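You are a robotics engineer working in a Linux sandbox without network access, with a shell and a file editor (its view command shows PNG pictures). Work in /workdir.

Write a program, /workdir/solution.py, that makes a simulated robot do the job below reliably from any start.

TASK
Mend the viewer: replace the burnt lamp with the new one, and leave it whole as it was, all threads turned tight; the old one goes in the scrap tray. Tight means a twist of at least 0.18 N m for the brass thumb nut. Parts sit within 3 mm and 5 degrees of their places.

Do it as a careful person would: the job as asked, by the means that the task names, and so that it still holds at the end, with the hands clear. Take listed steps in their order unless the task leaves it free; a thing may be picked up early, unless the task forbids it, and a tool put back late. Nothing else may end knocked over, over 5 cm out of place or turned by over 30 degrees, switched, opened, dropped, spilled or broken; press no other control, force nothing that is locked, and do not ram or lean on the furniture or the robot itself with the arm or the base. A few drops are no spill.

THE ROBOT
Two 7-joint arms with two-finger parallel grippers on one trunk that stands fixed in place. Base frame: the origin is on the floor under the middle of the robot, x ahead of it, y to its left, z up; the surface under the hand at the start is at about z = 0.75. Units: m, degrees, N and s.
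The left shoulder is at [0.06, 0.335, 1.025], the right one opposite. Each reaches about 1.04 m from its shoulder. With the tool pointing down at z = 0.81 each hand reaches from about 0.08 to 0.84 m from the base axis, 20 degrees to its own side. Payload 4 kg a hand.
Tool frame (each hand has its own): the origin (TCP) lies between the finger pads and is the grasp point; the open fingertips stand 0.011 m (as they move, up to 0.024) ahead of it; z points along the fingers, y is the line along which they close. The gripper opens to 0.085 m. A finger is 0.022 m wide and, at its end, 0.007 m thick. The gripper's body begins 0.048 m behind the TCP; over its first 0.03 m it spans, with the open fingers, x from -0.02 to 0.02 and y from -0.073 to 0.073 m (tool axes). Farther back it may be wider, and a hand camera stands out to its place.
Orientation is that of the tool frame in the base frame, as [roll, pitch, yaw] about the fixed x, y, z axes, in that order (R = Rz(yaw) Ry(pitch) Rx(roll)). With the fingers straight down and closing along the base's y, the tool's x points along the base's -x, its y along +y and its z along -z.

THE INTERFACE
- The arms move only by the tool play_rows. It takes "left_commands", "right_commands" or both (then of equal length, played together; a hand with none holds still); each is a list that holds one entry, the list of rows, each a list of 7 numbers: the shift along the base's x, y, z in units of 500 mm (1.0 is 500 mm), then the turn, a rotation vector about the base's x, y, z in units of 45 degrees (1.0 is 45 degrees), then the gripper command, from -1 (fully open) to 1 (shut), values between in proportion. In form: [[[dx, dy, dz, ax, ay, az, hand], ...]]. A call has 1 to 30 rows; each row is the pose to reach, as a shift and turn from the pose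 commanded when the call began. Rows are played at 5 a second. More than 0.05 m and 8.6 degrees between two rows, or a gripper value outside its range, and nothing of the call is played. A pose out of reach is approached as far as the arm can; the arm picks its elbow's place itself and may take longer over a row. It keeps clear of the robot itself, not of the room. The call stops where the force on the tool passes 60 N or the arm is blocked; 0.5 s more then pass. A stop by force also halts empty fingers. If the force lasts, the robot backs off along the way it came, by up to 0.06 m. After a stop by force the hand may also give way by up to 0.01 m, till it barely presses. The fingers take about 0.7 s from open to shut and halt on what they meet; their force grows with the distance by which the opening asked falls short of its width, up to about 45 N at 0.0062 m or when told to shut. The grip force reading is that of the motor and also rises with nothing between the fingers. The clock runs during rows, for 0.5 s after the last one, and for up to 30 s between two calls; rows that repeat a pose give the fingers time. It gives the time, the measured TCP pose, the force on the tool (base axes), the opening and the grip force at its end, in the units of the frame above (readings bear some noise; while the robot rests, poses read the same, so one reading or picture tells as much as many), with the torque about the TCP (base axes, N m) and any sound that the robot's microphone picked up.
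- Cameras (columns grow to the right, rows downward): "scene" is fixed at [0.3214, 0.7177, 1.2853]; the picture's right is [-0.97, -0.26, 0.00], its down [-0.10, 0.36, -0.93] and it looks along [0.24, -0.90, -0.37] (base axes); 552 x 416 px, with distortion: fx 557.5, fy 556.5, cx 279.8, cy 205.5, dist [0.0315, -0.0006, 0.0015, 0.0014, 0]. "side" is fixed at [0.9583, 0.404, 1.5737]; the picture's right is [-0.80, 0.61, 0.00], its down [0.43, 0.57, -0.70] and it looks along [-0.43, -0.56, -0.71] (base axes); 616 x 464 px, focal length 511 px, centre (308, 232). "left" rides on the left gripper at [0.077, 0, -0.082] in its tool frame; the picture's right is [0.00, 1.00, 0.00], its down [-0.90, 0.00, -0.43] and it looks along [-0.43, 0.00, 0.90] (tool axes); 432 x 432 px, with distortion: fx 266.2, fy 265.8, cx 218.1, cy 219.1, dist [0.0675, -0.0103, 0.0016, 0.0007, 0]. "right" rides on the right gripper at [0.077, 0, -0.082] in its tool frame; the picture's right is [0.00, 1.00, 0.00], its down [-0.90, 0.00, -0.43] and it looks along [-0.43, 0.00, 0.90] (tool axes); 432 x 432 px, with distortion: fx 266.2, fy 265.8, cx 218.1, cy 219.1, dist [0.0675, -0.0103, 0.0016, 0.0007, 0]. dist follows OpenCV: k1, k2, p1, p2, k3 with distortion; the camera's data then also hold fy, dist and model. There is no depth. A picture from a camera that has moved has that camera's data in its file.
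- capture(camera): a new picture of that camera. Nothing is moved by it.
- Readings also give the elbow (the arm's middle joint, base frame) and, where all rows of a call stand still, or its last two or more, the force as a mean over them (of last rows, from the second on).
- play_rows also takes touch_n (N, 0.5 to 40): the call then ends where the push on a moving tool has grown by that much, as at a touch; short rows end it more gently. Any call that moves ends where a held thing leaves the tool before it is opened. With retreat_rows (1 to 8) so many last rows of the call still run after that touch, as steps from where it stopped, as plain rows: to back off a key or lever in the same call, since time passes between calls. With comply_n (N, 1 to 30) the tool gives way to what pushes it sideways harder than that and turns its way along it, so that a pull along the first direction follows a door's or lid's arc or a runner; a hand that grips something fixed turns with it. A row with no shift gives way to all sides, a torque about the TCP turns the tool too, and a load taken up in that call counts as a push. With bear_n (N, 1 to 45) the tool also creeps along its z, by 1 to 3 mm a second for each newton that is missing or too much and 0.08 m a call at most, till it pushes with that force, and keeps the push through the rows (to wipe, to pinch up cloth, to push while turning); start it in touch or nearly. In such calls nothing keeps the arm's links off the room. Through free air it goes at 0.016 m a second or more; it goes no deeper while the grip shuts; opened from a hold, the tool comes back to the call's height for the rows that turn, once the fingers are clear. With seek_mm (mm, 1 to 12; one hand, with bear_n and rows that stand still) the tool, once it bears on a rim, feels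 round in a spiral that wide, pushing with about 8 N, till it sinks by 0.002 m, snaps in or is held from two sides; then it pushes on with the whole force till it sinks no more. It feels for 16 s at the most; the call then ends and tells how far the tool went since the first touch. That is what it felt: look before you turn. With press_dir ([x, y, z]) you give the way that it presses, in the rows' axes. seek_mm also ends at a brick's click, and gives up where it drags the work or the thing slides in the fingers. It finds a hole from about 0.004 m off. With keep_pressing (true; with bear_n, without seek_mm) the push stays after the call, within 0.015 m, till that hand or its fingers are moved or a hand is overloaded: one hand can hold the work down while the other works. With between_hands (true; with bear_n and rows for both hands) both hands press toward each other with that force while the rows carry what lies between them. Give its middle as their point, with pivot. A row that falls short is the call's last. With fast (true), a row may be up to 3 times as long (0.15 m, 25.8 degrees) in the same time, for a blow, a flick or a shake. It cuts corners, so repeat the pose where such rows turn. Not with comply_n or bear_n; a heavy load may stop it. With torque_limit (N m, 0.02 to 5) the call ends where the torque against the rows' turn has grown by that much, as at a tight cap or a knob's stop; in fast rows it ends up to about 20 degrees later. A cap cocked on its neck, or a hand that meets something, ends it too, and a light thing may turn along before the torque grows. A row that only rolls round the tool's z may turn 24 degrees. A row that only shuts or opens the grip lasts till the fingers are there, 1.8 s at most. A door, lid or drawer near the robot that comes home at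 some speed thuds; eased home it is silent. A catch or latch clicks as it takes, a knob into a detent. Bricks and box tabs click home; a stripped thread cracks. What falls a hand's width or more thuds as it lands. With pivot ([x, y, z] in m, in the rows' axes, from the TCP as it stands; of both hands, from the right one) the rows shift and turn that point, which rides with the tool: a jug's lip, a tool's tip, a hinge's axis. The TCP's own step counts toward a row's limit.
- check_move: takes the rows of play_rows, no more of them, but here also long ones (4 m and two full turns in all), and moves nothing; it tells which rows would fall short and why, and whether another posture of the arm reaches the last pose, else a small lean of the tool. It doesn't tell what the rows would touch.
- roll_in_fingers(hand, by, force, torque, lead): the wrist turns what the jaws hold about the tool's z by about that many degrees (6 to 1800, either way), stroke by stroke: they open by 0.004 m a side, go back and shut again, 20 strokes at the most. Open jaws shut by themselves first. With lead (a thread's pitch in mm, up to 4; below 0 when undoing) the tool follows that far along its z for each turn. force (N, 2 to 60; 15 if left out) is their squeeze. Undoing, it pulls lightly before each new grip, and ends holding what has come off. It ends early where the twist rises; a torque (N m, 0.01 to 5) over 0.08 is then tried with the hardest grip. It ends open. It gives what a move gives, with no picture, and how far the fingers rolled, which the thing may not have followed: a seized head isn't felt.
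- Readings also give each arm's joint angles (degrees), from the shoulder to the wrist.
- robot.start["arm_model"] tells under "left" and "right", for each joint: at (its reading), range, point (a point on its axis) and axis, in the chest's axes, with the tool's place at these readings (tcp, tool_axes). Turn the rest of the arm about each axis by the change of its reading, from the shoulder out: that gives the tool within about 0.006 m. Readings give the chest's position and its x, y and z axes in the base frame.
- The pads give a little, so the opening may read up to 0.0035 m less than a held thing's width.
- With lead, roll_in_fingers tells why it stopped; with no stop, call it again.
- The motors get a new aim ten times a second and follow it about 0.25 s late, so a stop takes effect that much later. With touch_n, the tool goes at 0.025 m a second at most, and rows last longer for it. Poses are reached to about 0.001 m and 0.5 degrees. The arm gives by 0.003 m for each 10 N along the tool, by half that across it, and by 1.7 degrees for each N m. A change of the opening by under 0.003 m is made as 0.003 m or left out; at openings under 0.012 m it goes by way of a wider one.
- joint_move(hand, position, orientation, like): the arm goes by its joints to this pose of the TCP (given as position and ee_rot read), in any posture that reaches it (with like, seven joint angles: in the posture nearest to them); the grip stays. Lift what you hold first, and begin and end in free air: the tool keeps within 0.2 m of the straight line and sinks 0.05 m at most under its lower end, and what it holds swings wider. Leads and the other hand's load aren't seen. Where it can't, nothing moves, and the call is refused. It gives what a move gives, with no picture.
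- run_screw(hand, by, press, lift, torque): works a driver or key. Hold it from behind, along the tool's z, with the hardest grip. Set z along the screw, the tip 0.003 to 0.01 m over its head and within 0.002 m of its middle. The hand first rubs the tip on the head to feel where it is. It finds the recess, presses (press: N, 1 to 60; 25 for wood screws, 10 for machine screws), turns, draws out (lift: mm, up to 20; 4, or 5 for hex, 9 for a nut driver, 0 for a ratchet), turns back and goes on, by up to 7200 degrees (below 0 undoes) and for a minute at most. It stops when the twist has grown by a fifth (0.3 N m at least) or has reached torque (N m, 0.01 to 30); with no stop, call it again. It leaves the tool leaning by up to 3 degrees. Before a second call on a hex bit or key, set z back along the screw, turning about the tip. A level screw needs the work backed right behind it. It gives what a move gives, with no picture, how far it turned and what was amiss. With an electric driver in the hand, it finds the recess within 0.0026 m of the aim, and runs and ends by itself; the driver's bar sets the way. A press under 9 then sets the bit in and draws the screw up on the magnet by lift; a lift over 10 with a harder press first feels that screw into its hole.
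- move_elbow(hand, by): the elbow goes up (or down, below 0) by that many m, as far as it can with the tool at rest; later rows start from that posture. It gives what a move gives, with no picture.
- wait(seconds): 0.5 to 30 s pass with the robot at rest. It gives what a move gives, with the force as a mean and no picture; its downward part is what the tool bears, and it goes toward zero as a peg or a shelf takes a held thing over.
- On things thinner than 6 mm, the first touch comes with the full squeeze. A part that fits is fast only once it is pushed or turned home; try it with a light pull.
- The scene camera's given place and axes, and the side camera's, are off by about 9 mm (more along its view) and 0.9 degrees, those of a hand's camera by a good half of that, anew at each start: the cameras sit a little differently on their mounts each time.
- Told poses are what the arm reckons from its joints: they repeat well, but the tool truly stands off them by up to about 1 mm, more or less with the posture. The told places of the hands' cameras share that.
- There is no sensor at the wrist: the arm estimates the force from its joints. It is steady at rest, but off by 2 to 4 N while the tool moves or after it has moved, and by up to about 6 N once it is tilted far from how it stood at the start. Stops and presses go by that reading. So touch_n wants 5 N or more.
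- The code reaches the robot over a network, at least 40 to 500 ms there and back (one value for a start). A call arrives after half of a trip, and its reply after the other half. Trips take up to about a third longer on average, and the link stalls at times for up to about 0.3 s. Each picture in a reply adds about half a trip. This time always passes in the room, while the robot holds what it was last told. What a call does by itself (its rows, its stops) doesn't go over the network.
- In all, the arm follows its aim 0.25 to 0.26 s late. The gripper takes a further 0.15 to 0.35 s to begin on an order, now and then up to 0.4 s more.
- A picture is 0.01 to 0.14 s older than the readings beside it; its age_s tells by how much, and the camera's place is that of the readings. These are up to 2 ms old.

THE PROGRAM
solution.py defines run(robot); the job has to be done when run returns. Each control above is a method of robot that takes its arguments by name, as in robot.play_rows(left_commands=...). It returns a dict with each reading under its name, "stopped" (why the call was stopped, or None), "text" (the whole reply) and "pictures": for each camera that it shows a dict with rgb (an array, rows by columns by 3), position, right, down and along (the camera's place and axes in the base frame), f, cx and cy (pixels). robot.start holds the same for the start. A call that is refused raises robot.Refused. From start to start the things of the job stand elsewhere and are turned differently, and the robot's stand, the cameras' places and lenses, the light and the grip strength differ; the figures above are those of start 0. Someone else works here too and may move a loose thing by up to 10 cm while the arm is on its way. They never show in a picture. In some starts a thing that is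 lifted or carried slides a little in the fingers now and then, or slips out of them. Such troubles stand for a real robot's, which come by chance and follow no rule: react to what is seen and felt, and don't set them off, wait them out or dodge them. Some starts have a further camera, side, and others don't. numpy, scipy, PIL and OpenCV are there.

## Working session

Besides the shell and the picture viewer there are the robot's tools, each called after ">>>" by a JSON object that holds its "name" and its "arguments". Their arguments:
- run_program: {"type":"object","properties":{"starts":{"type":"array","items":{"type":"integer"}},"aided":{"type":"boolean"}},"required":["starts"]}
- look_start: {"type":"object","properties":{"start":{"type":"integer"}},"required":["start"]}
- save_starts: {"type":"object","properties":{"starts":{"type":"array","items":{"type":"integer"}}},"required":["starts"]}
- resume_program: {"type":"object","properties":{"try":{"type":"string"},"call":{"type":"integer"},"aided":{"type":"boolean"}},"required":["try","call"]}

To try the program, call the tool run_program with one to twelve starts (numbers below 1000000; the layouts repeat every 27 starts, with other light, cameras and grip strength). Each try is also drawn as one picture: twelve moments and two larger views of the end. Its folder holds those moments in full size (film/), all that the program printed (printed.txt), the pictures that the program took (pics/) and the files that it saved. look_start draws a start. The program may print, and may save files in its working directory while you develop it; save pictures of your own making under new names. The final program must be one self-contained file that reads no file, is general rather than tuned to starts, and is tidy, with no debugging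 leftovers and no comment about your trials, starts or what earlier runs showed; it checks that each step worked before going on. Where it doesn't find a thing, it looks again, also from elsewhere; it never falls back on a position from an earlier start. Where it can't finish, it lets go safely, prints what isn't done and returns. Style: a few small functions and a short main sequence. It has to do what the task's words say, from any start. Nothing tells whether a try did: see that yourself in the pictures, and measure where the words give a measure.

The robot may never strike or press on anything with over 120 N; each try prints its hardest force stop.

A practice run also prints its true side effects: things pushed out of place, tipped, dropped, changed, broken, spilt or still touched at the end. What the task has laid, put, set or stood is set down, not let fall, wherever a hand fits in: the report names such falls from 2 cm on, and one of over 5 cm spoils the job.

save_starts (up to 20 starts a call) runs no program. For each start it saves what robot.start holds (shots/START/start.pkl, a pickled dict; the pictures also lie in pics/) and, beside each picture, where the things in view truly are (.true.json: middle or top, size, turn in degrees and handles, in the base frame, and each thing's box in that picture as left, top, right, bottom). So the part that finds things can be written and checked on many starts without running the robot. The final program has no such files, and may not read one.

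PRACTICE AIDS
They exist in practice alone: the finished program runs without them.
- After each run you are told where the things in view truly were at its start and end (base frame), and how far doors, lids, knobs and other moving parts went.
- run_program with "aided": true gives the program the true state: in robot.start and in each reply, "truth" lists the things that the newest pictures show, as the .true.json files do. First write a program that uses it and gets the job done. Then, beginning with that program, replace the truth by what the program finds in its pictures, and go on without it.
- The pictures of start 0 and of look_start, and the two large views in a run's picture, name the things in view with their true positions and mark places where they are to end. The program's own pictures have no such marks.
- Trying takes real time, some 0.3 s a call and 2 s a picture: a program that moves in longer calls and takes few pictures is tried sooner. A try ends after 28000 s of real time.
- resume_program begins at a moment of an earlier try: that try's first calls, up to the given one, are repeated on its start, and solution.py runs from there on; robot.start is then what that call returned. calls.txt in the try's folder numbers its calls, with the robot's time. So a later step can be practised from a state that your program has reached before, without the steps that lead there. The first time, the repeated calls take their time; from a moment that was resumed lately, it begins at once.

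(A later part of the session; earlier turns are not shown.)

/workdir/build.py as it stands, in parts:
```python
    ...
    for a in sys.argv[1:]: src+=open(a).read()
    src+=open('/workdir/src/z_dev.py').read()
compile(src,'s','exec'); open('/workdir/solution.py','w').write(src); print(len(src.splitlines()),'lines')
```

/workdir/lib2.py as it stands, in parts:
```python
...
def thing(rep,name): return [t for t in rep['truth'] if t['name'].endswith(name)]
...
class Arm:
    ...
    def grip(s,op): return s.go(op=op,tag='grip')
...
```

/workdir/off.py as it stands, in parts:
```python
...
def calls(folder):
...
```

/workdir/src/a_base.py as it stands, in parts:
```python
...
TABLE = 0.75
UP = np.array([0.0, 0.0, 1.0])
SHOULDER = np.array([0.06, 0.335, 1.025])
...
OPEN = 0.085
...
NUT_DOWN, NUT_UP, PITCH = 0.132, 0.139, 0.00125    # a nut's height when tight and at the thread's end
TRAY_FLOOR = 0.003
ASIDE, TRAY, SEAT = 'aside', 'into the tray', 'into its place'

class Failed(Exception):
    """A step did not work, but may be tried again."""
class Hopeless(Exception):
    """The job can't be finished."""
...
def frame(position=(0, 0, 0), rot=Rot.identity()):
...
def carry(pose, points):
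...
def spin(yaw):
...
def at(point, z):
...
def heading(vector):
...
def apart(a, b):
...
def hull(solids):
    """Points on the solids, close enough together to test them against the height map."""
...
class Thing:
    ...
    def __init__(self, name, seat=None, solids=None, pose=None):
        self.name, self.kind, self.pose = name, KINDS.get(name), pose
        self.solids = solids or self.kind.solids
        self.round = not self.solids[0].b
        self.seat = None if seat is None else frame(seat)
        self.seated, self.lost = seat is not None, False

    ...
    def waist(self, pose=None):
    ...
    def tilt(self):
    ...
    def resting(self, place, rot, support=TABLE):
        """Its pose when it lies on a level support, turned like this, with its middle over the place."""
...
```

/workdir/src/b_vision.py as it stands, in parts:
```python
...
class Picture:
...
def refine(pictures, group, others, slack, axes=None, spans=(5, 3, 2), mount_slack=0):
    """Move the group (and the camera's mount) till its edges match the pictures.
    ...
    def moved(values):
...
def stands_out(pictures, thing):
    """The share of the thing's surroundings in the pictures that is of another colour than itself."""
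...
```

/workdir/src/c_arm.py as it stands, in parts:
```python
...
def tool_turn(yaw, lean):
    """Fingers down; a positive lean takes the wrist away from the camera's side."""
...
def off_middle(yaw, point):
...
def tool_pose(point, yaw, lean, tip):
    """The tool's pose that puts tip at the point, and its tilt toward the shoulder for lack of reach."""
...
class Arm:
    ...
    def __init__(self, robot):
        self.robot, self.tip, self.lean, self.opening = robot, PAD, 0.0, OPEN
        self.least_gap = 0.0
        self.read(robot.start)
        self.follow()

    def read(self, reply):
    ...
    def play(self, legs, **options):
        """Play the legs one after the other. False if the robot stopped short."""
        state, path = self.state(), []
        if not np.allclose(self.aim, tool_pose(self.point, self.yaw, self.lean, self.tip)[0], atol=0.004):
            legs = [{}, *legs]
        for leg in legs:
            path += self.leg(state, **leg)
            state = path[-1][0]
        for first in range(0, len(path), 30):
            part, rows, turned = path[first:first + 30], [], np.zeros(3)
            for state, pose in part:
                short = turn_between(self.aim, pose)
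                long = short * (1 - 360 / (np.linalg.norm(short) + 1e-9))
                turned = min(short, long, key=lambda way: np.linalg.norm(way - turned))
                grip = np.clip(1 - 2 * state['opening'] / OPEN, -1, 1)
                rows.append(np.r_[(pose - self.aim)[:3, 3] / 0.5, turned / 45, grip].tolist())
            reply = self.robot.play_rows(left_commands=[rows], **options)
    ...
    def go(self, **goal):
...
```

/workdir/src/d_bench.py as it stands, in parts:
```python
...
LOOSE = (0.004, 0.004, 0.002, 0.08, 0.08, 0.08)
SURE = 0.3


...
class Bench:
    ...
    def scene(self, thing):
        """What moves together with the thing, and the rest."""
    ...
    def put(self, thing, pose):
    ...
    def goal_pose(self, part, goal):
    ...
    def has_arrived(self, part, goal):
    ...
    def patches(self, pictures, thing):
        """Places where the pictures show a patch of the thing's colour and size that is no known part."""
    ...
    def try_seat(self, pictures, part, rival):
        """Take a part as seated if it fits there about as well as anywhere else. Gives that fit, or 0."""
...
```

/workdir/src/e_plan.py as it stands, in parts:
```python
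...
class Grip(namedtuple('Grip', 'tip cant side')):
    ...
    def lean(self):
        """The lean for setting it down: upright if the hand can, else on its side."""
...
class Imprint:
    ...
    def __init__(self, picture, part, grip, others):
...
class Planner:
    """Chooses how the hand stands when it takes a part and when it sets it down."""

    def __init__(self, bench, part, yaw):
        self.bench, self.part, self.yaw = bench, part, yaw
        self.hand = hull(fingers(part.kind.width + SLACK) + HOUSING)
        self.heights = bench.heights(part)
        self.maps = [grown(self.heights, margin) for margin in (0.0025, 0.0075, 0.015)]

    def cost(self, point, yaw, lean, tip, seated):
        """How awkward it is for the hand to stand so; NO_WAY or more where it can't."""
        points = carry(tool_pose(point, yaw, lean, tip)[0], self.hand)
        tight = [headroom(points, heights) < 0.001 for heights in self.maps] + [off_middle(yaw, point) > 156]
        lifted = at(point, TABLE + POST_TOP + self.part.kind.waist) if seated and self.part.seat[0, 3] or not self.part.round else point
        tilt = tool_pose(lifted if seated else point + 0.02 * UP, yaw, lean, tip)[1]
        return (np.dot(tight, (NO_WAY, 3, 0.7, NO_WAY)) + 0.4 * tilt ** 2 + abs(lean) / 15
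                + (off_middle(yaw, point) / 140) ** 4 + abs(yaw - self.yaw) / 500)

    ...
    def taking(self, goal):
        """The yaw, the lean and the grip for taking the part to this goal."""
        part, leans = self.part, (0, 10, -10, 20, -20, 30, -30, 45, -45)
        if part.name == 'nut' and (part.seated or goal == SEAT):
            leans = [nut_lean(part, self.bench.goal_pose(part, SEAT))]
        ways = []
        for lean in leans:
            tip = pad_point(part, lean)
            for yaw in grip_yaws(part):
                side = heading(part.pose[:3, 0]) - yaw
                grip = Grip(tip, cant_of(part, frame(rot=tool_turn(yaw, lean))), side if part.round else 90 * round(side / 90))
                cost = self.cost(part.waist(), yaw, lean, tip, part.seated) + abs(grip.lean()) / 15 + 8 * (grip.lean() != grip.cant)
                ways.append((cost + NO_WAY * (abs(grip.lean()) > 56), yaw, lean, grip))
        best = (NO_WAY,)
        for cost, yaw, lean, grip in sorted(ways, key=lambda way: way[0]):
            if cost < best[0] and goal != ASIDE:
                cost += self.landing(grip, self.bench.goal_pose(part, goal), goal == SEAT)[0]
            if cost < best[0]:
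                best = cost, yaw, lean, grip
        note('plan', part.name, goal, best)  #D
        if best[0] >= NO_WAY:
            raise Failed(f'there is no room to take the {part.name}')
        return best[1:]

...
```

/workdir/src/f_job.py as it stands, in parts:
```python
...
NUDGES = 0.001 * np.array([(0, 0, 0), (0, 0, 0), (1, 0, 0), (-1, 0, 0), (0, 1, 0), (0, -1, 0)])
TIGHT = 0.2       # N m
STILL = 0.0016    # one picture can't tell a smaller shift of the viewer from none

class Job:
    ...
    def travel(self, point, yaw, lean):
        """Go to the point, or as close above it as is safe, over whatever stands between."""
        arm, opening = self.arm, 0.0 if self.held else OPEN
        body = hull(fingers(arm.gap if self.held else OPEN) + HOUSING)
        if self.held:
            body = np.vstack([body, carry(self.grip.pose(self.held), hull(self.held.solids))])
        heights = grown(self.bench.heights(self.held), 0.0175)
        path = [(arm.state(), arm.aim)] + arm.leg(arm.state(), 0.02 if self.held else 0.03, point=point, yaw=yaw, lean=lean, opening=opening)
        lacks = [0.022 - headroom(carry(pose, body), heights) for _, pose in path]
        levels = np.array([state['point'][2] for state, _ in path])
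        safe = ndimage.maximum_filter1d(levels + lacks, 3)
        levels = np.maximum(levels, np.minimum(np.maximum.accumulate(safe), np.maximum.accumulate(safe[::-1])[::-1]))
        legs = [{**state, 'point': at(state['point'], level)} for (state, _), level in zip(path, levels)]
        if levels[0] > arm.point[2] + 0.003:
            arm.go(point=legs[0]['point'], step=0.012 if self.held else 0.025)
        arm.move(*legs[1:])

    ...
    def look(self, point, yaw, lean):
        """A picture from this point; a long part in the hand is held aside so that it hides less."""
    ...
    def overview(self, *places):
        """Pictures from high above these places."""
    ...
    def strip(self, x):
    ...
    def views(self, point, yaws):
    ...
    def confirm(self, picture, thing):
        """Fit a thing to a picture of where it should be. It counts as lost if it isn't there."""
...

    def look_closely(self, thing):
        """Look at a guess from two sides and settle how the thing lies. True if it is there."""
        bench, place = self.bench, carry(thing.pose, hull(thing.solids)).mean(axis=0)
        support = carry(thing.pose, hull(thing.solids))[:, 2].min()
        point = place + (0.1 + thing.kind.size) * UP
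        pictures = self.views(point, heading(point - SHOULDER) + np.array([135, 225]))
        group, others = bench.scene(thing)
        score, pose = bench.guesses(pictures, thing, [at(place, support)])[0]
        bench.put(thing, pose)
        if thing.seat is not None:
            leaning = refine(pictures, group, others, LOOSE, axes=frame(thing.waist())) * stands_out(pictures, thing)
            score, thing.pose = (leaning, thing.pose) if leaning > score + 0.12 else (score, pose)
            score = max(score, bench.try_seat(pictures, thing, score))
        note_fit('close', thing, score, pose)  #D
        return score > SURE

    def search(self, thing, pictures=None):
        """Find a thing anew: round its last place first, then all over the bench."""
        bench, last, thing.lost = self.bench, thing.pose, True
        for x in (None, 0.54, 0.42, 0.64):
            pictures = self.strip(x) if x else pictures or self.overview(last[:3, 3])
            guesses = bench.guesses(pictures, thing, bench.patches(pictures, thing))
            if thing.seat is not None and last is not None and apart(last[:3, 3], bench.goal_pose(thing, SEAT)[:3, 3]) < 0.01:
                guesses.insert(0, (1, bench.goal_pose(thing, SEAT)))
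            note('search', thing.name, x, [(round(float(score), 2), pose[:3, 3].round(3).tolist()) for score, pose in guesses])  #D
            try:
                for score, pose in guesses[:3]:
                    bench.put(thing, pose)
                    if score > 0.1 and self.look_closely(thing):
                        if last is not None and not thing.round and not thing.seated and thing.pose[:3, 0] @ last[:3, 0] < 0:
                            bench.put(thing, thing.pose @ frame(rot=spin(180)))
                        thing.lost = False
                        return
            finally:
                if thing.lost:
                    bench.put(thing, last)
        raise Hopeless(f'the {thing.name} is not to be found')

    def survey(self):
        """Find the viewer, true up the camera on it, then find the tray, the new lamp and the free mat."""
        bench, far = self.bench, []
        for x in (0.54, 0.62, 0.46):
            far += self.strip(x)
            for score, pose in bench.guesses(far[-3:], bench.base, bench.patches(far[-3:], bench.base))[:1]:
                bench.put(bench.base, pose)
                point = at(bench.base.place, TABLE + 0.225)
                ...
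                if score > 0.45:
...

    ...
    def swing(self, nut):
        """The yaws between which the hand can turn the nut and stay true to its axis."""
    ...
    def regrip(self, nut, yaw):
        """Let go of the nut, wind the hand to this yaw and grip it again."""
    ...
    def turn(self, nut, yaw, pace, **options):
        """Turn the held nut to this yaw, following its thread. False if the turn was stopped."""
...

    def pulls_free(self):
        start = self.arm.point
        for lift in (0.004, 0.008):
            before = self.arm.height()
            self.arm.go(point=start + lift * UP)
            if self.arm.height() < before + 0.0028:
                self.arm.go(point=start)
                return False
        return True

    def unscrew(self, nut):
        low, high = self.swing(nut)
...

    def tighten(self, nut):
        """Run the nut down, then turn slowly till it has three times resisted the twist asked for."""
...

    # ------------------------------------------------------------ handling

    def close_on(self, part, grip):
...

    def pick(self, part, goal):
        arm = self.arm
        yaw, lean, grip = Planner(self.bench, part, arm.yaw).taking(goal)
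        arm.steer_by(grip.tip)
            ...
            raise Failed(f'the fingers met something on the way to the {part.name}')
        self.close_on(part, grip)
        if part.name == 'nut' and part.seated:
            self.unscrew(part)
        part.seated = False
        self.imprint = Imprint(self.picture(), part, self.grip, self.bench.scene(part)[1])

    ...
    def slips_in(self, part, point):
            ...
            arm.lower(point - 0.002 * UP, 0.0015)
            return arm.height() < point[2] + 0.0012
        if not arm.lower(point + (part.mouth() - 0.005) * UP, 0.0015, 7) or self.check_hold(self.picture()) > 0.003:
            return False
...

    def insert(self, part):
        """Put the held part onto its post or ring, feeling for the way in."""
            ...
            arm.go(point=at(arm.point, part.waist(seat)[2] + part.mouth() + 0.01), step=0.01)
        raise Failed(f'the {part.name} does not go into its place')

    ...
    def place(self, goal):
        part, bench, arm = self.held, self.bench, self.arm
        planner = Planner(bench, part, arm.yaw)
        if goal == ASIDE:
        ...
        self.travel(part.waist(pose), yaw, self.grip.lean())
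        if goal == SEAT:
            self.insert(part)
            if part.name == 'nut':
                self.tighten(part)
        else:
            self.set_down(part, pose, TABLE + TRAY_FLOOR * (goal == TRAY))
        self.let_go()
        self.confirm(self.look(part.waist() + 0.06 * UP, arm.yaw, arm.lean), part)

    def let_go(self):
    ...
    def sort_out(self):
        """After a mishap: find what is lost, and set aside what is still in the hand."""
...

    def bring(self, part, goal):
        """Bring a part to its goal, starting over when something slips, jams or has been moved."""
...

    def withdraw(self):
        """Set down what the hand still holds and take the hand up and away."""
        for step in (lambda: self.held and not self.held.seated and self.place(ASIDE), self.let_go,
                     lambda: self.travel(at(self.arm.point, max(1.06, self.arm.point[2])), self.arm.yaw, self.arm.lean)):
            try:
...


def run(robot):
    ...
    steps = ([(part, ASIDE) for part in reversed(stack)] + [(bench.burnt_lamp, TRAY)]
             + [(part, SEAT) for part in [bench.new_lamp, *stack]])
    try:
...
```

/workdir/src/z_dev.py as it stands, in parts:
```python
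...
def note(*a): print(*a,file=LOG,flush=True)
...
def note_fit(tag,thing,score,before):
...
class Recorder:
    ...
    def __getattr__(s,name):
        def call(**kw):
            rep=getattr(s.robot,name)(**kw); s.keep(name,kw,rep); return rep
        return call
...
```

View /workdir/v/a.png

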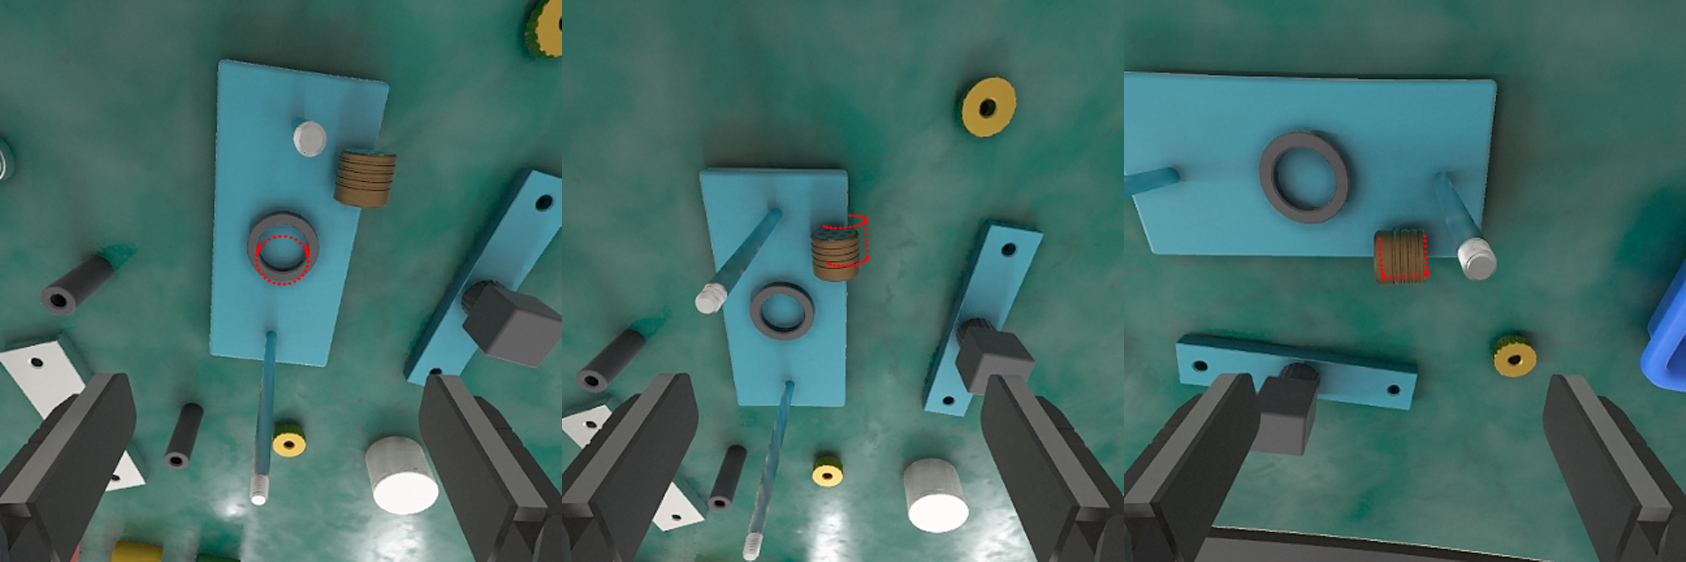

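```bash
cd /workdir && f(){ grep -v '^  pic\|^plan' | cut -c1-230 | sed 's/  */ /g; s/stopped in row.*/STOP/; s/ err \[[^]]*\] r\[[^]]*\]//'; }; for s in 57 63; do echo "#### $s"; grep -B3 -A14 -m1 'slipped' runs/014_start$s/log.txt | f | grep -v '^ m.*0.085'; done; echo "#### 64"; grep -B14 -A50 -m1 'not come off' runs/014_start64/log.txt | f | grep -v '^ m.*0.085' | head -52
```

```text
#### 57
 m t347.6 [0.5607 0.024 0.916 ] y195 l0.0 e0.0 F[-2.3 3.5 0.9] gap 0.0339 
 m t349.8 [0.5607 0.024 0.959 ] y195 l0.0 e0.0 F[-1.4 1.2 -1.5] gap 0.0000 STOP
!! mishap the part slipped out of the fingers
 m t351.2 [0.5609 0.0243 0.9588] y195 l0.0 e0.0 F[-1.8 1.7 -1.6] gap 0.0141 
 m t353.0 [0.5611 0.0244 1.08 ] y164 l12.0 e0.0 F[-2.1 3.1 -1.7] gap 0.0848 
search bridge None [(1.0, [0.561, 0.024, 0.87]), (0.53, [0.552, 0.004, 0.768]), (0.09, [0.767, -0.015, 0.768]), (0.09, [0.387, 0.305, 0.768]), (0.07, [0.292, -0.104, 0.768]), (0.06, [0.192, 0.167, 0.75]), (0.05, [0.235, -0.059, 0.
 m t365.7 [0.5607 0.024 1.008 ] y103 l0.0 e0.0 F[-2.9 2.9 0.1] gap 0.0848 
FIT close bridge 0.74 [0.5607 0.024 0.87 ] tilt 0.0 moved [ 0.5 -0.7 0. ] err [-0.3 0. 0. ] tilt 0 dyaw -0.0
== bridge aside
FIT confirm bridge 0.74 [0.5604 0.0248 0.87 ] tilt 0.0 moved [0. 0. 0.] err [-0.6 0.8 0. ] tilt 0 dyaw 0.1
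#### 63
 m t398.4 [0.6271 0.1278 0.815 ] y136 l0.0 e0.0 F[ 0.4 -0.2 -0.2] gap 0.0501 
 m t400.0 [0.6271 0.1278 0.92 ] y136 l0.0 e0.0 F[-1.5 0. -1.4] gap 0.0393 STOP
!! mishap the part slipped out of the fingers
 m t402.0 [0.6278 0.1282 0.8664] y136 l0.0 e0.0 F[-0.6 -0.9 -1.4] gap 0.0540 
 m t402.8 [0.6278 0.1282 0.8876] y136 l0.0 e0.0 F[ 0.6 -1.5 -1.9] gap 0.0540 
 m t405.1 [0.6278 0.1282 1.08 ] y170 l12.0 e0.0 F[-1. -0.3 -1.3] gap 0.0849 
search plate None [(1.0, [0.627, 0.128, 0.808]), (0.8, [0.626, 0.128, 0.808]), (0.21, [0.832, 0.04, 0.75]), (0.08, [0.848, 0.196, 0.75])]
 m t408.4 [0.6271 0.1278 0.959 ] y205 l0.0 e0.0 F[-0.8 0.8 1. ] gap 0.0849 
 m t411.6 [0.6271 0.1278 0.959 ] y115 l0.0 e0.0 F[-0.3 0.1 -1. ] gap 0.0849 
FIT close plate 0.73 [0.6271 0.1278 0.808 ] tilt 0.0 moved [ 0.2 -0.3 0. ] err [ 1.1 -0.2 0. ] tilt 0 dyaw 0.6
== plate aside
 m t413.9 [0.6271 0.1278 0.875 ] y136 l0.0 e0.0 F[-0.1 0. 0.5] gap 0.0849 
#### 64
 m t376.1 [0.5125 0.0029 0.899 ] y9 l0.0 e0.0 F[-1.6 0.5 -0.2] gap 0.0440 
 m t377.6 [0.5125 0.0029 0.899 ] y9 l0.0 e0.0 F[-2.2 0.4 0.1] gap 0.0289 
 m t382.2 [0.5125 0.0029 0.899 ] y279 l0.0 e0.0 F[-1. 1.1 1.3] gap 0.0289 
 m t383.1 [0.5125 0.0029 0.903 ] y279 l0.0 e0.0 F[-0.3 1.1 -2. ] gap 0.0289 
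 m t384.0 [0.5125 0.0029 0.899 ] y279 l0.0 e0.0 F[-0.2 1. 0.7] gap 0.0289 
 m t385.3 [0.5125 0.0029 0.899 ] y279 l0.0 e0.0 F[ 0.2 1.2 -1.2] gap 0.0440 
 m t390.3 [0.5125 0.0029 0.899 ] y9 l0.0 e0.0 F[1.1 0.3 0.9] gap 0.0440 
 m t392.3 [0.5125 0.0029 0.899 ] y9 l0.0 e0.0 F[0.7 1.3 0.6] gap 0.0292 
 m t396.9 [0.5125 0.0029 0.899 ] y279 l0.0 e0.0 F[-2.4 1.5 2.5] gap 0.0292 
 m t397.8 [0.5125 0.0029 0.903 ] y279 l0.0 e0.0 F[-1.9 0.9 -0.4] gap 0.0292 
 m t398.7 [0.5125 0.0029 0.899 ] y279 l0.0 e0.0 F[-2.8 1.2 1.8] gap 0.0292 
 m t400.0 [0.5125 0.0029 0.899 ] y279 l0.0 e0.0 F[-2.4 1.1 0.3] gap 0.0440 
 m t405.1 [0.5125 0.0029 0.899 ] y9 l0.0 e0.0 F[-1.6 -0.4 0.1] gap 0.0440 
 m t406.9 [0.5125 0.0029 0.899 ] y9 l0.0 e0.0 F[-1.8 -0.1 0.4] gap 0.0292 
!! mishap the nut does not come off
 m t408.2 [0.5125 0.0029 0.899 ] y9 l0.0 e0.0 F[-1.5 -0.5 0.2] gap 0.0432 
 m t409.3 [0.5125 0.0029 0.9479] y9 l0.0 e0.0 F[-2.8 0.6 -0.4] gap 0.0432 
search nut None [(1.0, [0.513, 0.003, 0.889]), (0.85, [0.512, 0.004, 0.882]), (0.36, [0.73, -0.113, 0.765]), (0.34, [0.773, 0.079, 0.765]), (0.33, [0.759, 0.029, 0.765]), (0.32, [0.73, -0.11, 0.765])]
FIT close nut 0.71 [0.5125 0.0029 0.889 ] tilt 0.0 moved [-0.7 0.3 0. ] err [ 0.5 0.9 -0.5] tilt 0 dyaw 0.0
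== nut aside
FIT confirm nut 0.67 [0.5133 0.0029 0.889 ] tilt 0.0 moved [0. 0. 0.] err [ 1.3 0.9 -0.5] tilt 0 dyaw 0.0
 m t426.5 [0.5125 0.0029 0.959 ] y99 l0.0 e0.0 F[-1.1 1.7 -0.1] gap 0.0443 
 m t429.6 [0.5125 0.0029 0.899 ] y99 l0.0 e0.0 F[-1.4 1.6 -0.4] gap 0.0443 {'touch_n': 10} 
 m t431.1 [0.5125 0.0029 0.899 ] y99 l0.0 e0.0 F[-1.4 1.6 -0.6] gap 0.0292 
 m t434.1 [0.5125 0.0029 0.899 ] y279 l0.0 e0.0 F[-1.9 2.9 0.7] gap 0.0292 
 m t435.1 [0.5125 0.0029 0.903 ] y279 l0.0 e0.0 F[-0.3 1.6 -1.8] gap 0.0292 
 m t436.0 [0.5125 0.0029 0.899 ] y279 l0.0 e0.0 F[-0.9 1.5 1.2] gap 0.0292 
 m t437.3 [0.5125 0.0029 0.899 ] y279 l0.0 e0.0 F[-1. 1.5 -0.2] gap 0.0440 
 m t442.4 [0.5125 0.0029 0.899 ] y9 l0.0 e0.0 F[-0.9 1.1 1.1] gap 0.0440 
 m t443.9 [0.5125 0.0029 0.899 ] y9 l0.0 e0.0 F[-0.5 1. 1. ] gap 0.0289 
 m t448.4 [0.5125 0.0029 0.899 ] y279 l0.0 e0.0 F[-1.2 2.5 3.4] gap 0.0289 
 m t449.3 [0.5125 0.0029 0.903 ] y279 l0.0 e0.0 F[-0.7 2.3 0.3] gap 0.0289 
 m t450.2 [0.5125 0.0029 0.899 ] y279 l0.0 e0.0 F[-1.1 2.4 3.2] gap 0.0289 
 m t451.5 [0.5125 0.0029 0.899 ] y279 l0.0 e0.0 F[-0.5 2.4 1. ] gap 0.0440 
 m t456.5 [0.5125 0.0029 0.899 ] y9 l0.0 e0.0 F[-0.7 0. 1.4] gap 0.0440 
 m t458.3 [0.5125 0.0029 0.899 ] y9 l0.0 e0.0 F[-0.6 1.2 1.5] gap 0.0289 
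 m t462.8 [0.5125 0.0029 0.899 ] y279 l0.0 e0.0 F[0.5 0.8 2.6] gap 0.0289 
 m t464.5 [0.5125 0.0029 0.903 ] y279 l0.0 e0.0 F[-0.3 1. -1.2] gap 0.0289 
 m t466.1 [0.5125 0.0029 0.907 ] y279 l0.0 e0.0 F[-0.5 1.3 -0.8] gap 0.0289 
 m t467.6 [0.5125 0.0029 0.923 ] y279 l0.0 e0.0 F[-1.1 1.2 -1.1] gap 0.0289 
 m t471.5 [ 0.465 -0.11 0.782] y180 l0.0 e0.0 F[-1.2 0. -0.4] gap 0.0289 
hold nut 63 zero 0.72 best 0.77 [1.5 0. ]
FIT held nut 0.00 [ 0.4646 -0.1099 0.7698] tilt 0.1 moved [ 0. -0. -1.5] err [ 0.6 1.1 -1.7] tilt 1 dyaw 0.0
 m t472.7 [ 0.465 -0.11 0.7805] y180 l0.0 e0.0 F[-1.2 0. -0.8] gap 0.0289 
 m t474.4 [ 0.465 -0.11 0.76 ] y180 l0.0 e0.0 F[ 0. 0. -1.8] gap 0.0289 {'touch_n': 10} 
 m t475.7 [ 0.465 -0.11 0.76 ] y180 l0.0 e0.0 F[ 0.1 0.1 -1.4] gap 0.0432 
 m t476.6 [ 0.465 -0.11 0.7643] y180 l0.0 e0.0 F[-0.8 -0.5 -1.3] gap 0.0432 
FIT confirm nut 0.76 [ 0.4654 -0.1107 0.75 ] tilt 0.0 moved [-0.2 -0.8 0. ] err [1.4 1.3 0.5] tilt 0 dyaw 0.0
== bridge aside
```

```bash
cd /workdir && cat > t14.py <<'E'
from off import *
import sys
for run in sys.argv[1:]:
    cs=calls('runs/'+run); prev=None; line=''
    for n,kw,r in cs:
        if 'left_position' not in r: continue
        if n=='play_rows' and 'left_commands' in kw and len(kw['left_commands'][0])==1 and 0.027<r['left_finger_gap']<0.031:
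            row=kw['left_commands'][0][0]
            if abs(row[2]*500-4)<0.1 and r['left_position'][2]>0.9: line+=' %.1f/%.0f'%((r['left_position'][2]-prev['left_position'][2])*1e3,r['left_force'][2]-prev['left_force'][2])
        prev=r
    print(run[-2:],line)
E
python3 t14.py 014_start{54,55,56,57,85,59,60,61,62,63,64,65}; f(){ grep -v '^  pic' | cut -c1-260 | sed 's/  */ /g; s/stopped in row.*/STOP/; s/ err \[[^]]*\] r\[[^]]*\]//; s/np.float64//g'; }; grep -B7 -A26 -m1 'slipped' runs/014_start64/log.txt | f | grep -v '^ m.*0.085'; tail -4 runs/014_start64/log.txt | f
```

```text
54  0.0/-8 0.0/-6 0.9/-3 2.6/-5 2.7/-3 2.2/-3 3.3/-3 4.0/0 0.0/-6 2.3/-2 3.7/-2 4.7/-0
55  0.1/-4 2.6/-4 3.7/2 3.4/-2 0.0/-6 4.3/2 3.8/-3
56  0.0/-7 0.0/-9 3.5/-3 4.0/-1 0.0/-7 2.6/-4 3.7/-1 5.1/0 4.3/1
57  0.0/-8 3.4/-2 4.2/-3 0.0/-9 4.1/-1 3.6/0
85  0.0/-5 0.0/-4 0.0/-4 2.5/-1 0.6/-3 0.0/-4 2.7/-1 0.1/-4 1.0/-2 0.0/-4 0.1/-3 3.5/-2 4.8/0 0.0/-5 1.0/-4 3.3/-2 4.4/-1
59  0.0/-5 3.8/-1 4.0/-1 0.1/-5 0.0/-4 3.7/-3 3.2/-0
60  0.0/-7 2.8/-4 4.6/0 0.0/-6 3.1/-3 4.2/-1
61  0.0/-7 3.4/-5 3.9/-2 0.0/-9 3.0/-6 4.3/0
62  0.0/-6 0.0/-5 4.2/-2 4.1/-1 0.1/-8 3.1/-1 4.4/-0
63  0.0/-9 3.1/-2 4.4/2 0.0/-7 4.1/-4 2.6/0 4.2/-2 3.6/-0
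64  0.0/-8 0.0/-7 2.0/-5 1.9/-4 3.1/-3 4.0/0 0.0/-6 1.3/-3 1.5/-4 2.6/-3 2.7/-3 2.5/-3 2.2/-2 2.0/-3 3.1/-4 3.5/0
65  0.0/-6 3.6/-5 4.4/-0 0.0/-6 4.5/-2 3.5/-1
plan nut into its place ((0.10135721552492757), (162.2973210481476), 0.0, Grip(tip=array([0. , 0. , 0.0161]), cant=(-4.901690372424129e-08), side=(15.098813527866156)))
 m t807.9 [ 0.4656 -0.1108 0.8718] y162 l0.0 e0.0 F[-1. -0.2 -1. ] gap 0.0440 
 m t813.2 [ 0.4656 -0.1108 0.76 ] y162 l0.0 e0.0 F[-2.3 1.6 0.5] gap 0.0440 {'touch_n': 10} 
 m t815.0 [ 0.4656 -0.1108 0.76 ] y162 l0.0 e0.0 F[-2.3 1.5 0.6] gap 0.0300 
 m t816.4 [ 0.4656 -0.1108 0.782 ] y162 l0.0 e0.0 F[-1.6 0.4 -0.2] gap 0.0300 
 m t818.0 [0.5125 0.0029 0.931 ] y114 l-0.0 e0.0 F[-1.4 0.2 -2. ] gap 0.0000 STOP
!! mishap the part slipped out of the fingers
 m t819.4 [ 0.4752 -0.0871 0.8597] y153 l-0.0 e0.0 F[-1.3 0.4 -2.1] gap 0.0140 
 m t820.3 [ 0.4752 -0.0871 0.8722] y153 l-0.0 e0.0 F[-0.4 1. -1.9] gap 0.0140 
search nut None [(0.87, [0.525, -0.12, 0.75]), (0.29, [0.777, 0.057, 0.765])]
FIT close nut 0.77 [ 0.5251 -0.1208 0.765 ] tilt 180.0 moved [0. 0. 0.] err [1.1 1.2 0.5] tilt 180 dyaw 0.0
== nut into its place
plan nut aside ((14.120000500439504), (150.58026964035957), 45, Grip(tip=array([-0.0082, 0. , 0.0224]), cant=(-135.0), side=(-141.02667212476763)))
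FIT confirm nut 0.83 [ 0.5247 -0.121 0.765 ] tilt 180.0 moved [-0.4 -0.3 0. ] err [0.7 1. 0.5] tilt 180 dyaw 0.0
plan nut aside ((14.000214911190877), (150.53870455929018), 45, Grip(tip=array([-0.0082, 0. , 0.0224]), cant=(-135.0), side=(-119.60063839361013)))
 m t836.2 [ 0.5247 -0.121 0.8576] y151 l45.0 e0.0 F[ 0.1 2. -1.5] gap 0.0443 
 m t841.1 [ 0.5247 -0.121 0.755 ] y151 l45.0 e0.0 F[-0.5 0.6 0.1] gap 0.0443 {'touch_n': 10} 
 m t843.1 [ 0.5247 -0.121 0.755 ] y151 l45.0 e0.0 F[-0.3 0.5 0.7] gap 0.0292 
 m t844.6 [ 0.5247 -0.121 0.7782] y151 l45.0 e0.0 F[-0.8 0.7 -1.9] gap 0.0292 
 m t849.7 [ 0.4657 -0.11 0.7885] y30 l-45.0 e0.0 F[ 0.9 0.6 -0.8] gap 0.0292 
hold nut 110 zero 0.85 best 0.85 [0. 0.]
FIT held nut 0.00 [ 0.4578 -0.1152 0.7898] tilt 90.2 moved [0. 0. 0.] err [1.3 0.5 1.7] tilt 90 dyaw 0.0
 m t850.9 [ 0.4657 -0.11 0.7885] y30 l-45.0 e0.0 F[ 0.7 0.7 -0.7] gap 0.0292 
 m t890.6 [ 0.4691 -0.1132 0.765 ] y207 l45.0 e0.0 F[ 0.5 0.5 -1.1] gap 0.0435 
 m t891.7 [ 0.4691 -0.1132 0.7964] y207 l45.0 e0.0 F[-0.1 0. -0.9] gap 0.0435 
 m t894.4 [ 0.4691 -0.1132 1.06 ] y207 l45.0 e0.0 F[-0.5 -0.1 0. ] gap 0.0848 left hand out of reach, approached as far as the arm can: row 7 (row 7: the arm would meet the other arm; short by 0.029 m and 0.0 d
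END t 894.4
```

```bash
cd /workdir && cp -r src v/src_014 && python3 - <<'E'
def sub(f,a,b):
    s=open(f).read(); assert s.count(a)==1,(f,a,s.count(a)); open(f,'w').write(s.replace(a,b))
A,B,C,D,E,F=['src/'+n for n in ('a_base.py','b_vision.py','c_arm.py','d_bench.py','e_plan.py','f_job.py')]
sub(A,"ASIDE, TRAY, SEAT = 'aside', 'into the tray', 'into its place'","ASIDE, TRAY, SEAT, TIGHT = 'aside', 'into the tray', 'into its place', 'tight'")
sub(A,"self.seated, self.lost = seat is not None, False","self.seated, self.tight, self.lost = seat is not None, False, False")
sub(C,"        self.least_gap = 0.0\n","        self.least_gap, self.target, self.snags = 0.0, None, []\n")
sub(C,"""            state = path[-1][0]
        for first""","""            state, self.target = path[-1]
        for first""")
sub(D,"""        if goal == SEAT:
            return part.seated and (part.name != 'nut' or part.seat[2, 3] == NUT_DOWN)
""","""        if goal == TIGHT:
            return part.seated and part.tight
        if goal == SEAT:
            return part.seated and (part.name != 'nut' or part.seat[2, 3] < NUT_DOWN + 0.0025)
""")
sub(E,"""    def __init__(self, bench, part, yaw):
        self.bench, self.part, self.yaw = bench, part, yaw
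""","""    def __init__(self, bench, part, arm):
        self.bench, self.part, self.arm = bench, part, arm
""")
sub(E,"""        points = carry(tool_pose(point, yaw, lean, tip)[0], self.hand)
""","""        pose = tool_pose(point, yaw, lean, tip)[0]
        points = carry(pose, self.hand)
        snags = sum(np.linalg.norm(carry(pose - snag, self.hand[::20]), axis=1).max() < 0.08 for snag in self.arm.snags)
""")
sub(E,"""0.4 * tilt ** 2 + abs(lean) / 15
                + (off_middle(yaw, point) / 140) ** 4 + abs(yaw - self.yaw) / 500)""","""2 * snags + 0.4 * tilt ** 2 + abs(lean) / 15
                + (off_middle(yaw, point) / 140) ** 4 + abs(yaw - self.arm.yaw) / 500)""")
sub(E,"if cost < best[0] and goal != ASIDE:","if cost < best[0] and goal in (SEAT, TRAY):")
sub(E,"""            raise Failed(f'there is no room to take""","""            part.lost = True
            raise Failed(f'there is no room to take""")
sub(E,"""        ways = []
        for yaw in range(0, 360, 30):
            pose = self.part.resting(np.zeros(3), tool_turn(yaw, grip.lean()) * Rot.from_matrix(grip.pose(self.part)[:3, :3]))
""","""        ways, depth = [], -tool_turn(0, grip.lean()).apply(self.hand - grip.tip)[:, 2].min()
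        for yaw in range(0, 360, 30):
            pose = self.part.resting(np.zeros(3), tool_turn(yaw, grip.lean()) * Rot.from_matrix(grip.pose(self.part)[:3, :3]))
            pose[2, 3] += max(0, TABLE + 0.0015 + depth - self.part.waist(pose)[2])
""")
s=open(F).read()
def block(start,end,new):
    global s
    i=s.index(start); j=s.index(end,i); s=s[:i]+new+s[j:]
def rep(a,b,n=1):
    global s
    assert s.count(a)==n,(a,s.count(a)); s=s.replace(a,b)
rep("TIGHT = 0.2       # N m\nSTILL = 0.0016 ","TWIST = 0.24      # N m; a nut that resists this is tight\nSTILL = 0.0025 ")
rep("Planner(self.bench, part, arm.yaw)","Planner(self.bench, part, arm)",2)
rep("Planner(bench, part, arm.yaw)","Planner(bench, part, arm)")
block("    def look_closely(","    def survey(",'''    def look_closely(self, thing):
        """Look at a guess from two sides and settle how the thing lies. Gives how well it fits."""
        bench, points = self.bench, carry(thing.pose, hull(thing.solids))
        point = points.mean(axis=0) + (0.1 + thing.kind.size) * UP
        pictures = self.views(point, heading(point - SHOULDER) + np.array([135, 225]) + 25 * np.sin(2 * len(self.arm.snags)))
        places = [place for place in bench.patches(pictures, thing) if apart(place, point) < 0.04 + thing.kind.size]
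        score, pose = bench.guesses(pictures, thing, [at(point, points[:, 2].min()), *places[:3]])[0]
        bench.put(thing, pose)
        if thing.seat is not None:
            leaning = refine(pictures, *bench.scene(thing), LOOSE, axes=frame(thing.waist())) * stands_out(pictures, thing)
            score, thing.pose = (leaning, thing.pose) if leaning > score + 0.1 else (score, pose)
            score = max(score, bench.try_seat(pictures, thing, score))
        note_fit('close', thing, score, pose)  #D
        return score

    def sightings(self, thing, last, pictures):
        """Likely poses of a thing: round its last place first, then all over the bench."""
        bench = self.bench
        for x in (None, 0.54, 0.42, 0.64):
            pictures = self.strip(x) if x else pictures or self.overview(last[:3, 3])
            guesses = bench.guesses(pictures, thing, bench.patches(pictures, thing))
            if not x and thing.seat is not None and last is not None and apart(last[:3, 3], bench.goal_pose(thing, SEAT)[:3, 3]) < 0.01:
                guesses.insert(0, (1, bench.goal_pose(thing, SEAT)))
            note('search', thing.name, x, [(round(float(score), 2), pose[:3, 3].round(3).tolist()) for score, pose in guesses])  #D
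            yield from (pose for score, pose in guesses[:3] if score > 0.15)
            bench.put(thing, last)

    def search(self, thing, pictures=None):
        """Find a thing anew. A doubtful fit is taken only if no good one turns up."""
        bench, last = self.bench, thing.pose
        best, thing.lost, thing.seated = (SURE, last, False), True, False
        try:
            for pose in self.sightings(thing, last, pictures):
                bench.put(thing, pose)
                best = max(best, (self.look_closely(thing), thing.pose, thing.seated), key=lambda fit: fit[0])
                thing.seated = False
                if best[0] > GOOD:
                    break
        finally:
            bench.put(thing, last)
        score, pose, thing.seated = best
        if score == SURE:
            raise Hopeless(f'the {thing.name} is not to be found')
        end_for_end = last is not None and not thing.round and not thing.seated and pose[:3, 0] @ last[:3, 0] < 0
        bench.put(thing, pose @ frame(rot=spin(180 * end_for_end)))
        thing.lost = False

''')
block("    def pulls_free(","    def unscrew(",'''    def pulls_free(self):
        start, height = self.arm.point, self.arm.height()
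        for lift, least in ((0.004, 0.0008), (0.009, 0.006)):
            self.arm.go(point=start + lift * UP)
            if self.arm.height() < height + least:
                self.arm.go(point=start)
                return False
        return True

''')
block("    def tighten(","    # ------------------------------------------------------------ handling",'''    def run_down(self, nut):
        """Turn the nut down as far as it came up and no farther, or it would pull the bridge askew."""
        low, high = self.swing(nut)
        for stroke in range(int(3600 / (high - low))):
            self.turn(nut, max(low, self.arm.yaw - (nut.seat[2, 3] - NUT_DOWN) / PITCH * 360), 23 if stroke else 8)
            if nut.seat[2, 3] < NUT_DOWN + 0.0001:
                return
            self.regrip(nut, high)
        raise Failed('the nut does not run down')

    def tighten(self, nut):
        """Turn slowly till the nut has resisted three times running, then give it a last nip."""
        (low, high), resisted = self.swing(nut), 0
        for _ in range(int(1500 / (high - low)) + 7):
            self.regrip(nut, high)
            resisted = 0 if self.turn(nut, low, 6, torque_limit=TWIST) else resisted + 1
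            note('tighten', resisted, round(high - self.arm.yaw))  #D
            if resisted >= 3 and self.arm.yaw > high - 30:
                note('twist before', self.robot.wait(seconds=1)['left_ft_torque'])  #D
                self.turn(nut, self.arm.yaw - 30, 6)
                note('twist after', self.robot.wait(seconds=1)['left_ft_torque'])  #D
                nut.tight = True
                return
        raise Failed('the nut does not tighten')

''')
rep("    def pick(self, part, goal):\n","    def grasp(self, part, goal):\n")
rep("""        self.close_on(part, grip)
        if part.name == 'nut' and part.seated:
""","""        self.close_on(part, grip)

    def lift_off(self, part):
        if part.name == 'nut' and part.seated:
""")
rep("""            return arm.height() < point[2] + 0.0012
""","""            return arm.height() < point[2] + 0.003
""")
rep("""        raise Failed(f'the {part.name} does not go into its place')""","""        bench.base.lost = True
        raise Failed(f'the {part.name} does not go into its place')""")
rep("""                self.tighten(part)
        else:""","""                self.run_down(part)
        else:""")
rep("""        self.let_go()
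        self.confirm(self.look(part.waist() + 0.06 * UP, arm.yaw, arm.lean), part)
""","""
    def release(self, part):
        self.let_go()
        self.confirm(self.look(part.waist() + 0.06 * UP, self.arm.yaw, self.arm.lean), part)
""")
block("    def bring(","    def withdraw(",'''    def advance(self, part, goal):
        """Take a part one stage toward its goal. One that lies over is first stood up on the mat."""
        if goal == TIGHT and not self.bench.has_arrived(part, SEAT):
            goal = SEAT
        if part.tilt() > 15:
            goal = ASIDE
        note('==', part.name, goal)  #D
        self.grasp(part, goal)
        if goal == TIGHT:
            self.tighten(part)
        else:
            self.lift_off(part)
            self.place(goal)
        self.release(part)

    def bring(self, part, goal):
        """Bring a part to its goal, starting over when something slips, jams or has been moved."""
        self.arm.snags.clear()
        for _ in range(14):
            try:
                self.sort_out()
                if self.bench.has_arrived(part, goal):
                    return
                self.advance(part, goal)
            except Failed as mishap:
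                print(f'Starting over: {mishap}.')
                note('!! mishap', mishap)  #D
                self.arm.snags.append(self.arm.target)
        raise Hopeless(f'the {part.name} could not be set {goal}')

''')
rep("""        if self.held:
            self.place(ASIDE)
""","""        if self.held:
            self.place(ASIDE)
            self.release(part)
""")
rep("max(1.06, self.arm.point[2])), self.arm.yaw, self.arm.lean)):","max(1.06, self.arm.point[2])), self.arm.yaw, 0.0)):")
rep("""             + [(part, SEAT) for part in [bench.new_lamp, *stack]])""","""             + [(part, SEAT) for part in [bench.new_lamp, *stack]] + [(nut, TIGHT) for nut in reversed(bench.nuts)])""")
open(F,'w').write(s)
sub(D,"SURE = 0.3\n","SURE, GOOD = 0.3, 0.48    # how well a thing must fit where it is expected, and where it is sought\n")
E
cat > drop.py <<'E'

# ---- development: injected drops
DROP={'rng':None,'seen':set(),'left':None,'held':None}
def inject(robot,name,kw):
    j=DEV.get('job')
    if name!='play_rows' or 'left_commands' not in kw or not j: return None
    if DROP['rng'] is None: DROP['rng']=np.random.default_rng(int(robot.start['pictures']['left']['rgb'].astype(int).sum())%100000)
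    rng=DROP['rng']; part=j.held
    if part is None or part.seated: DROP['held']=None; return None
    if DROP['held'] is not part:
        DROP['held']=part; key=(id(part),j.bench.has_arrived(j.bench.burnt_lamp,TRAY))
        DROP['left']=int(rng.integers(3,20)) if key not in DROP['seen'] and rng.random()<CHANCE else None; DROP['seen'].add(key)
    rows=kw['left_commands'][0]
    if DROP['left'] is None or len(kw)>1: return None
    if len(rows)<=DROP['left']: DROP['left']-=len(rows); return None
    n=DROP['left']; DROP['left']=None
    g=1-2*min(OPEN,j.arm.gap+0.006)/OPEN
    rows=rows[:max(0,n-2)]+[r[:6]+[g] for r in rows[max(0,n-2):n+2]]
    r=robot.play_rows(left_commands=[rows+[rows[-1]]]); r=dict(robot.play_rows(left_commands=[[[0,0,0,0,0,0,1]]]))
    note('INJECT',part.name,r['left_position'],r['left_finger_gap']); r['stopped']='injected'
    return r
CHANCE=0.4
E
python3 - <<'E'
s=open('/workdir/src/z_dev.py').read()
s=s.replace("rep=getattr(s.robot,name)(**kw);","rep=('inject' in globals() and inject(s.robot,name,kw)) or getattr(s.robot,name)(**kw);")
open('/workdir/src/z_dev.py','w').write(s)
E
python3 build.py drop.py; grep -h 'FIT close' runs/014*/log.txt | awk '{print $3,$4,$5}' | sed 's/\[.*//' | sort | awk '{k=$1; v[k]=v[k]" "$NF} END{for(k in v)print k,v[k]}'
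```

```text
1301 lines
nut  0.23 0.37 0.71 0.77
new  0.63 0.65 0.69 0.70 0.70 0.70 0.70 0.73 0.73 0.73 0.73 0.73 0.75
diffuser  0.82 0.86 0.89
plate  0.73
bridge  0.74 0.76
tray  0.59 0.59 0.60 0.60 0.63 0.64 0.64 0.65 0.65 0.66 0.66 0.67
burnt  0.22 0.39
```

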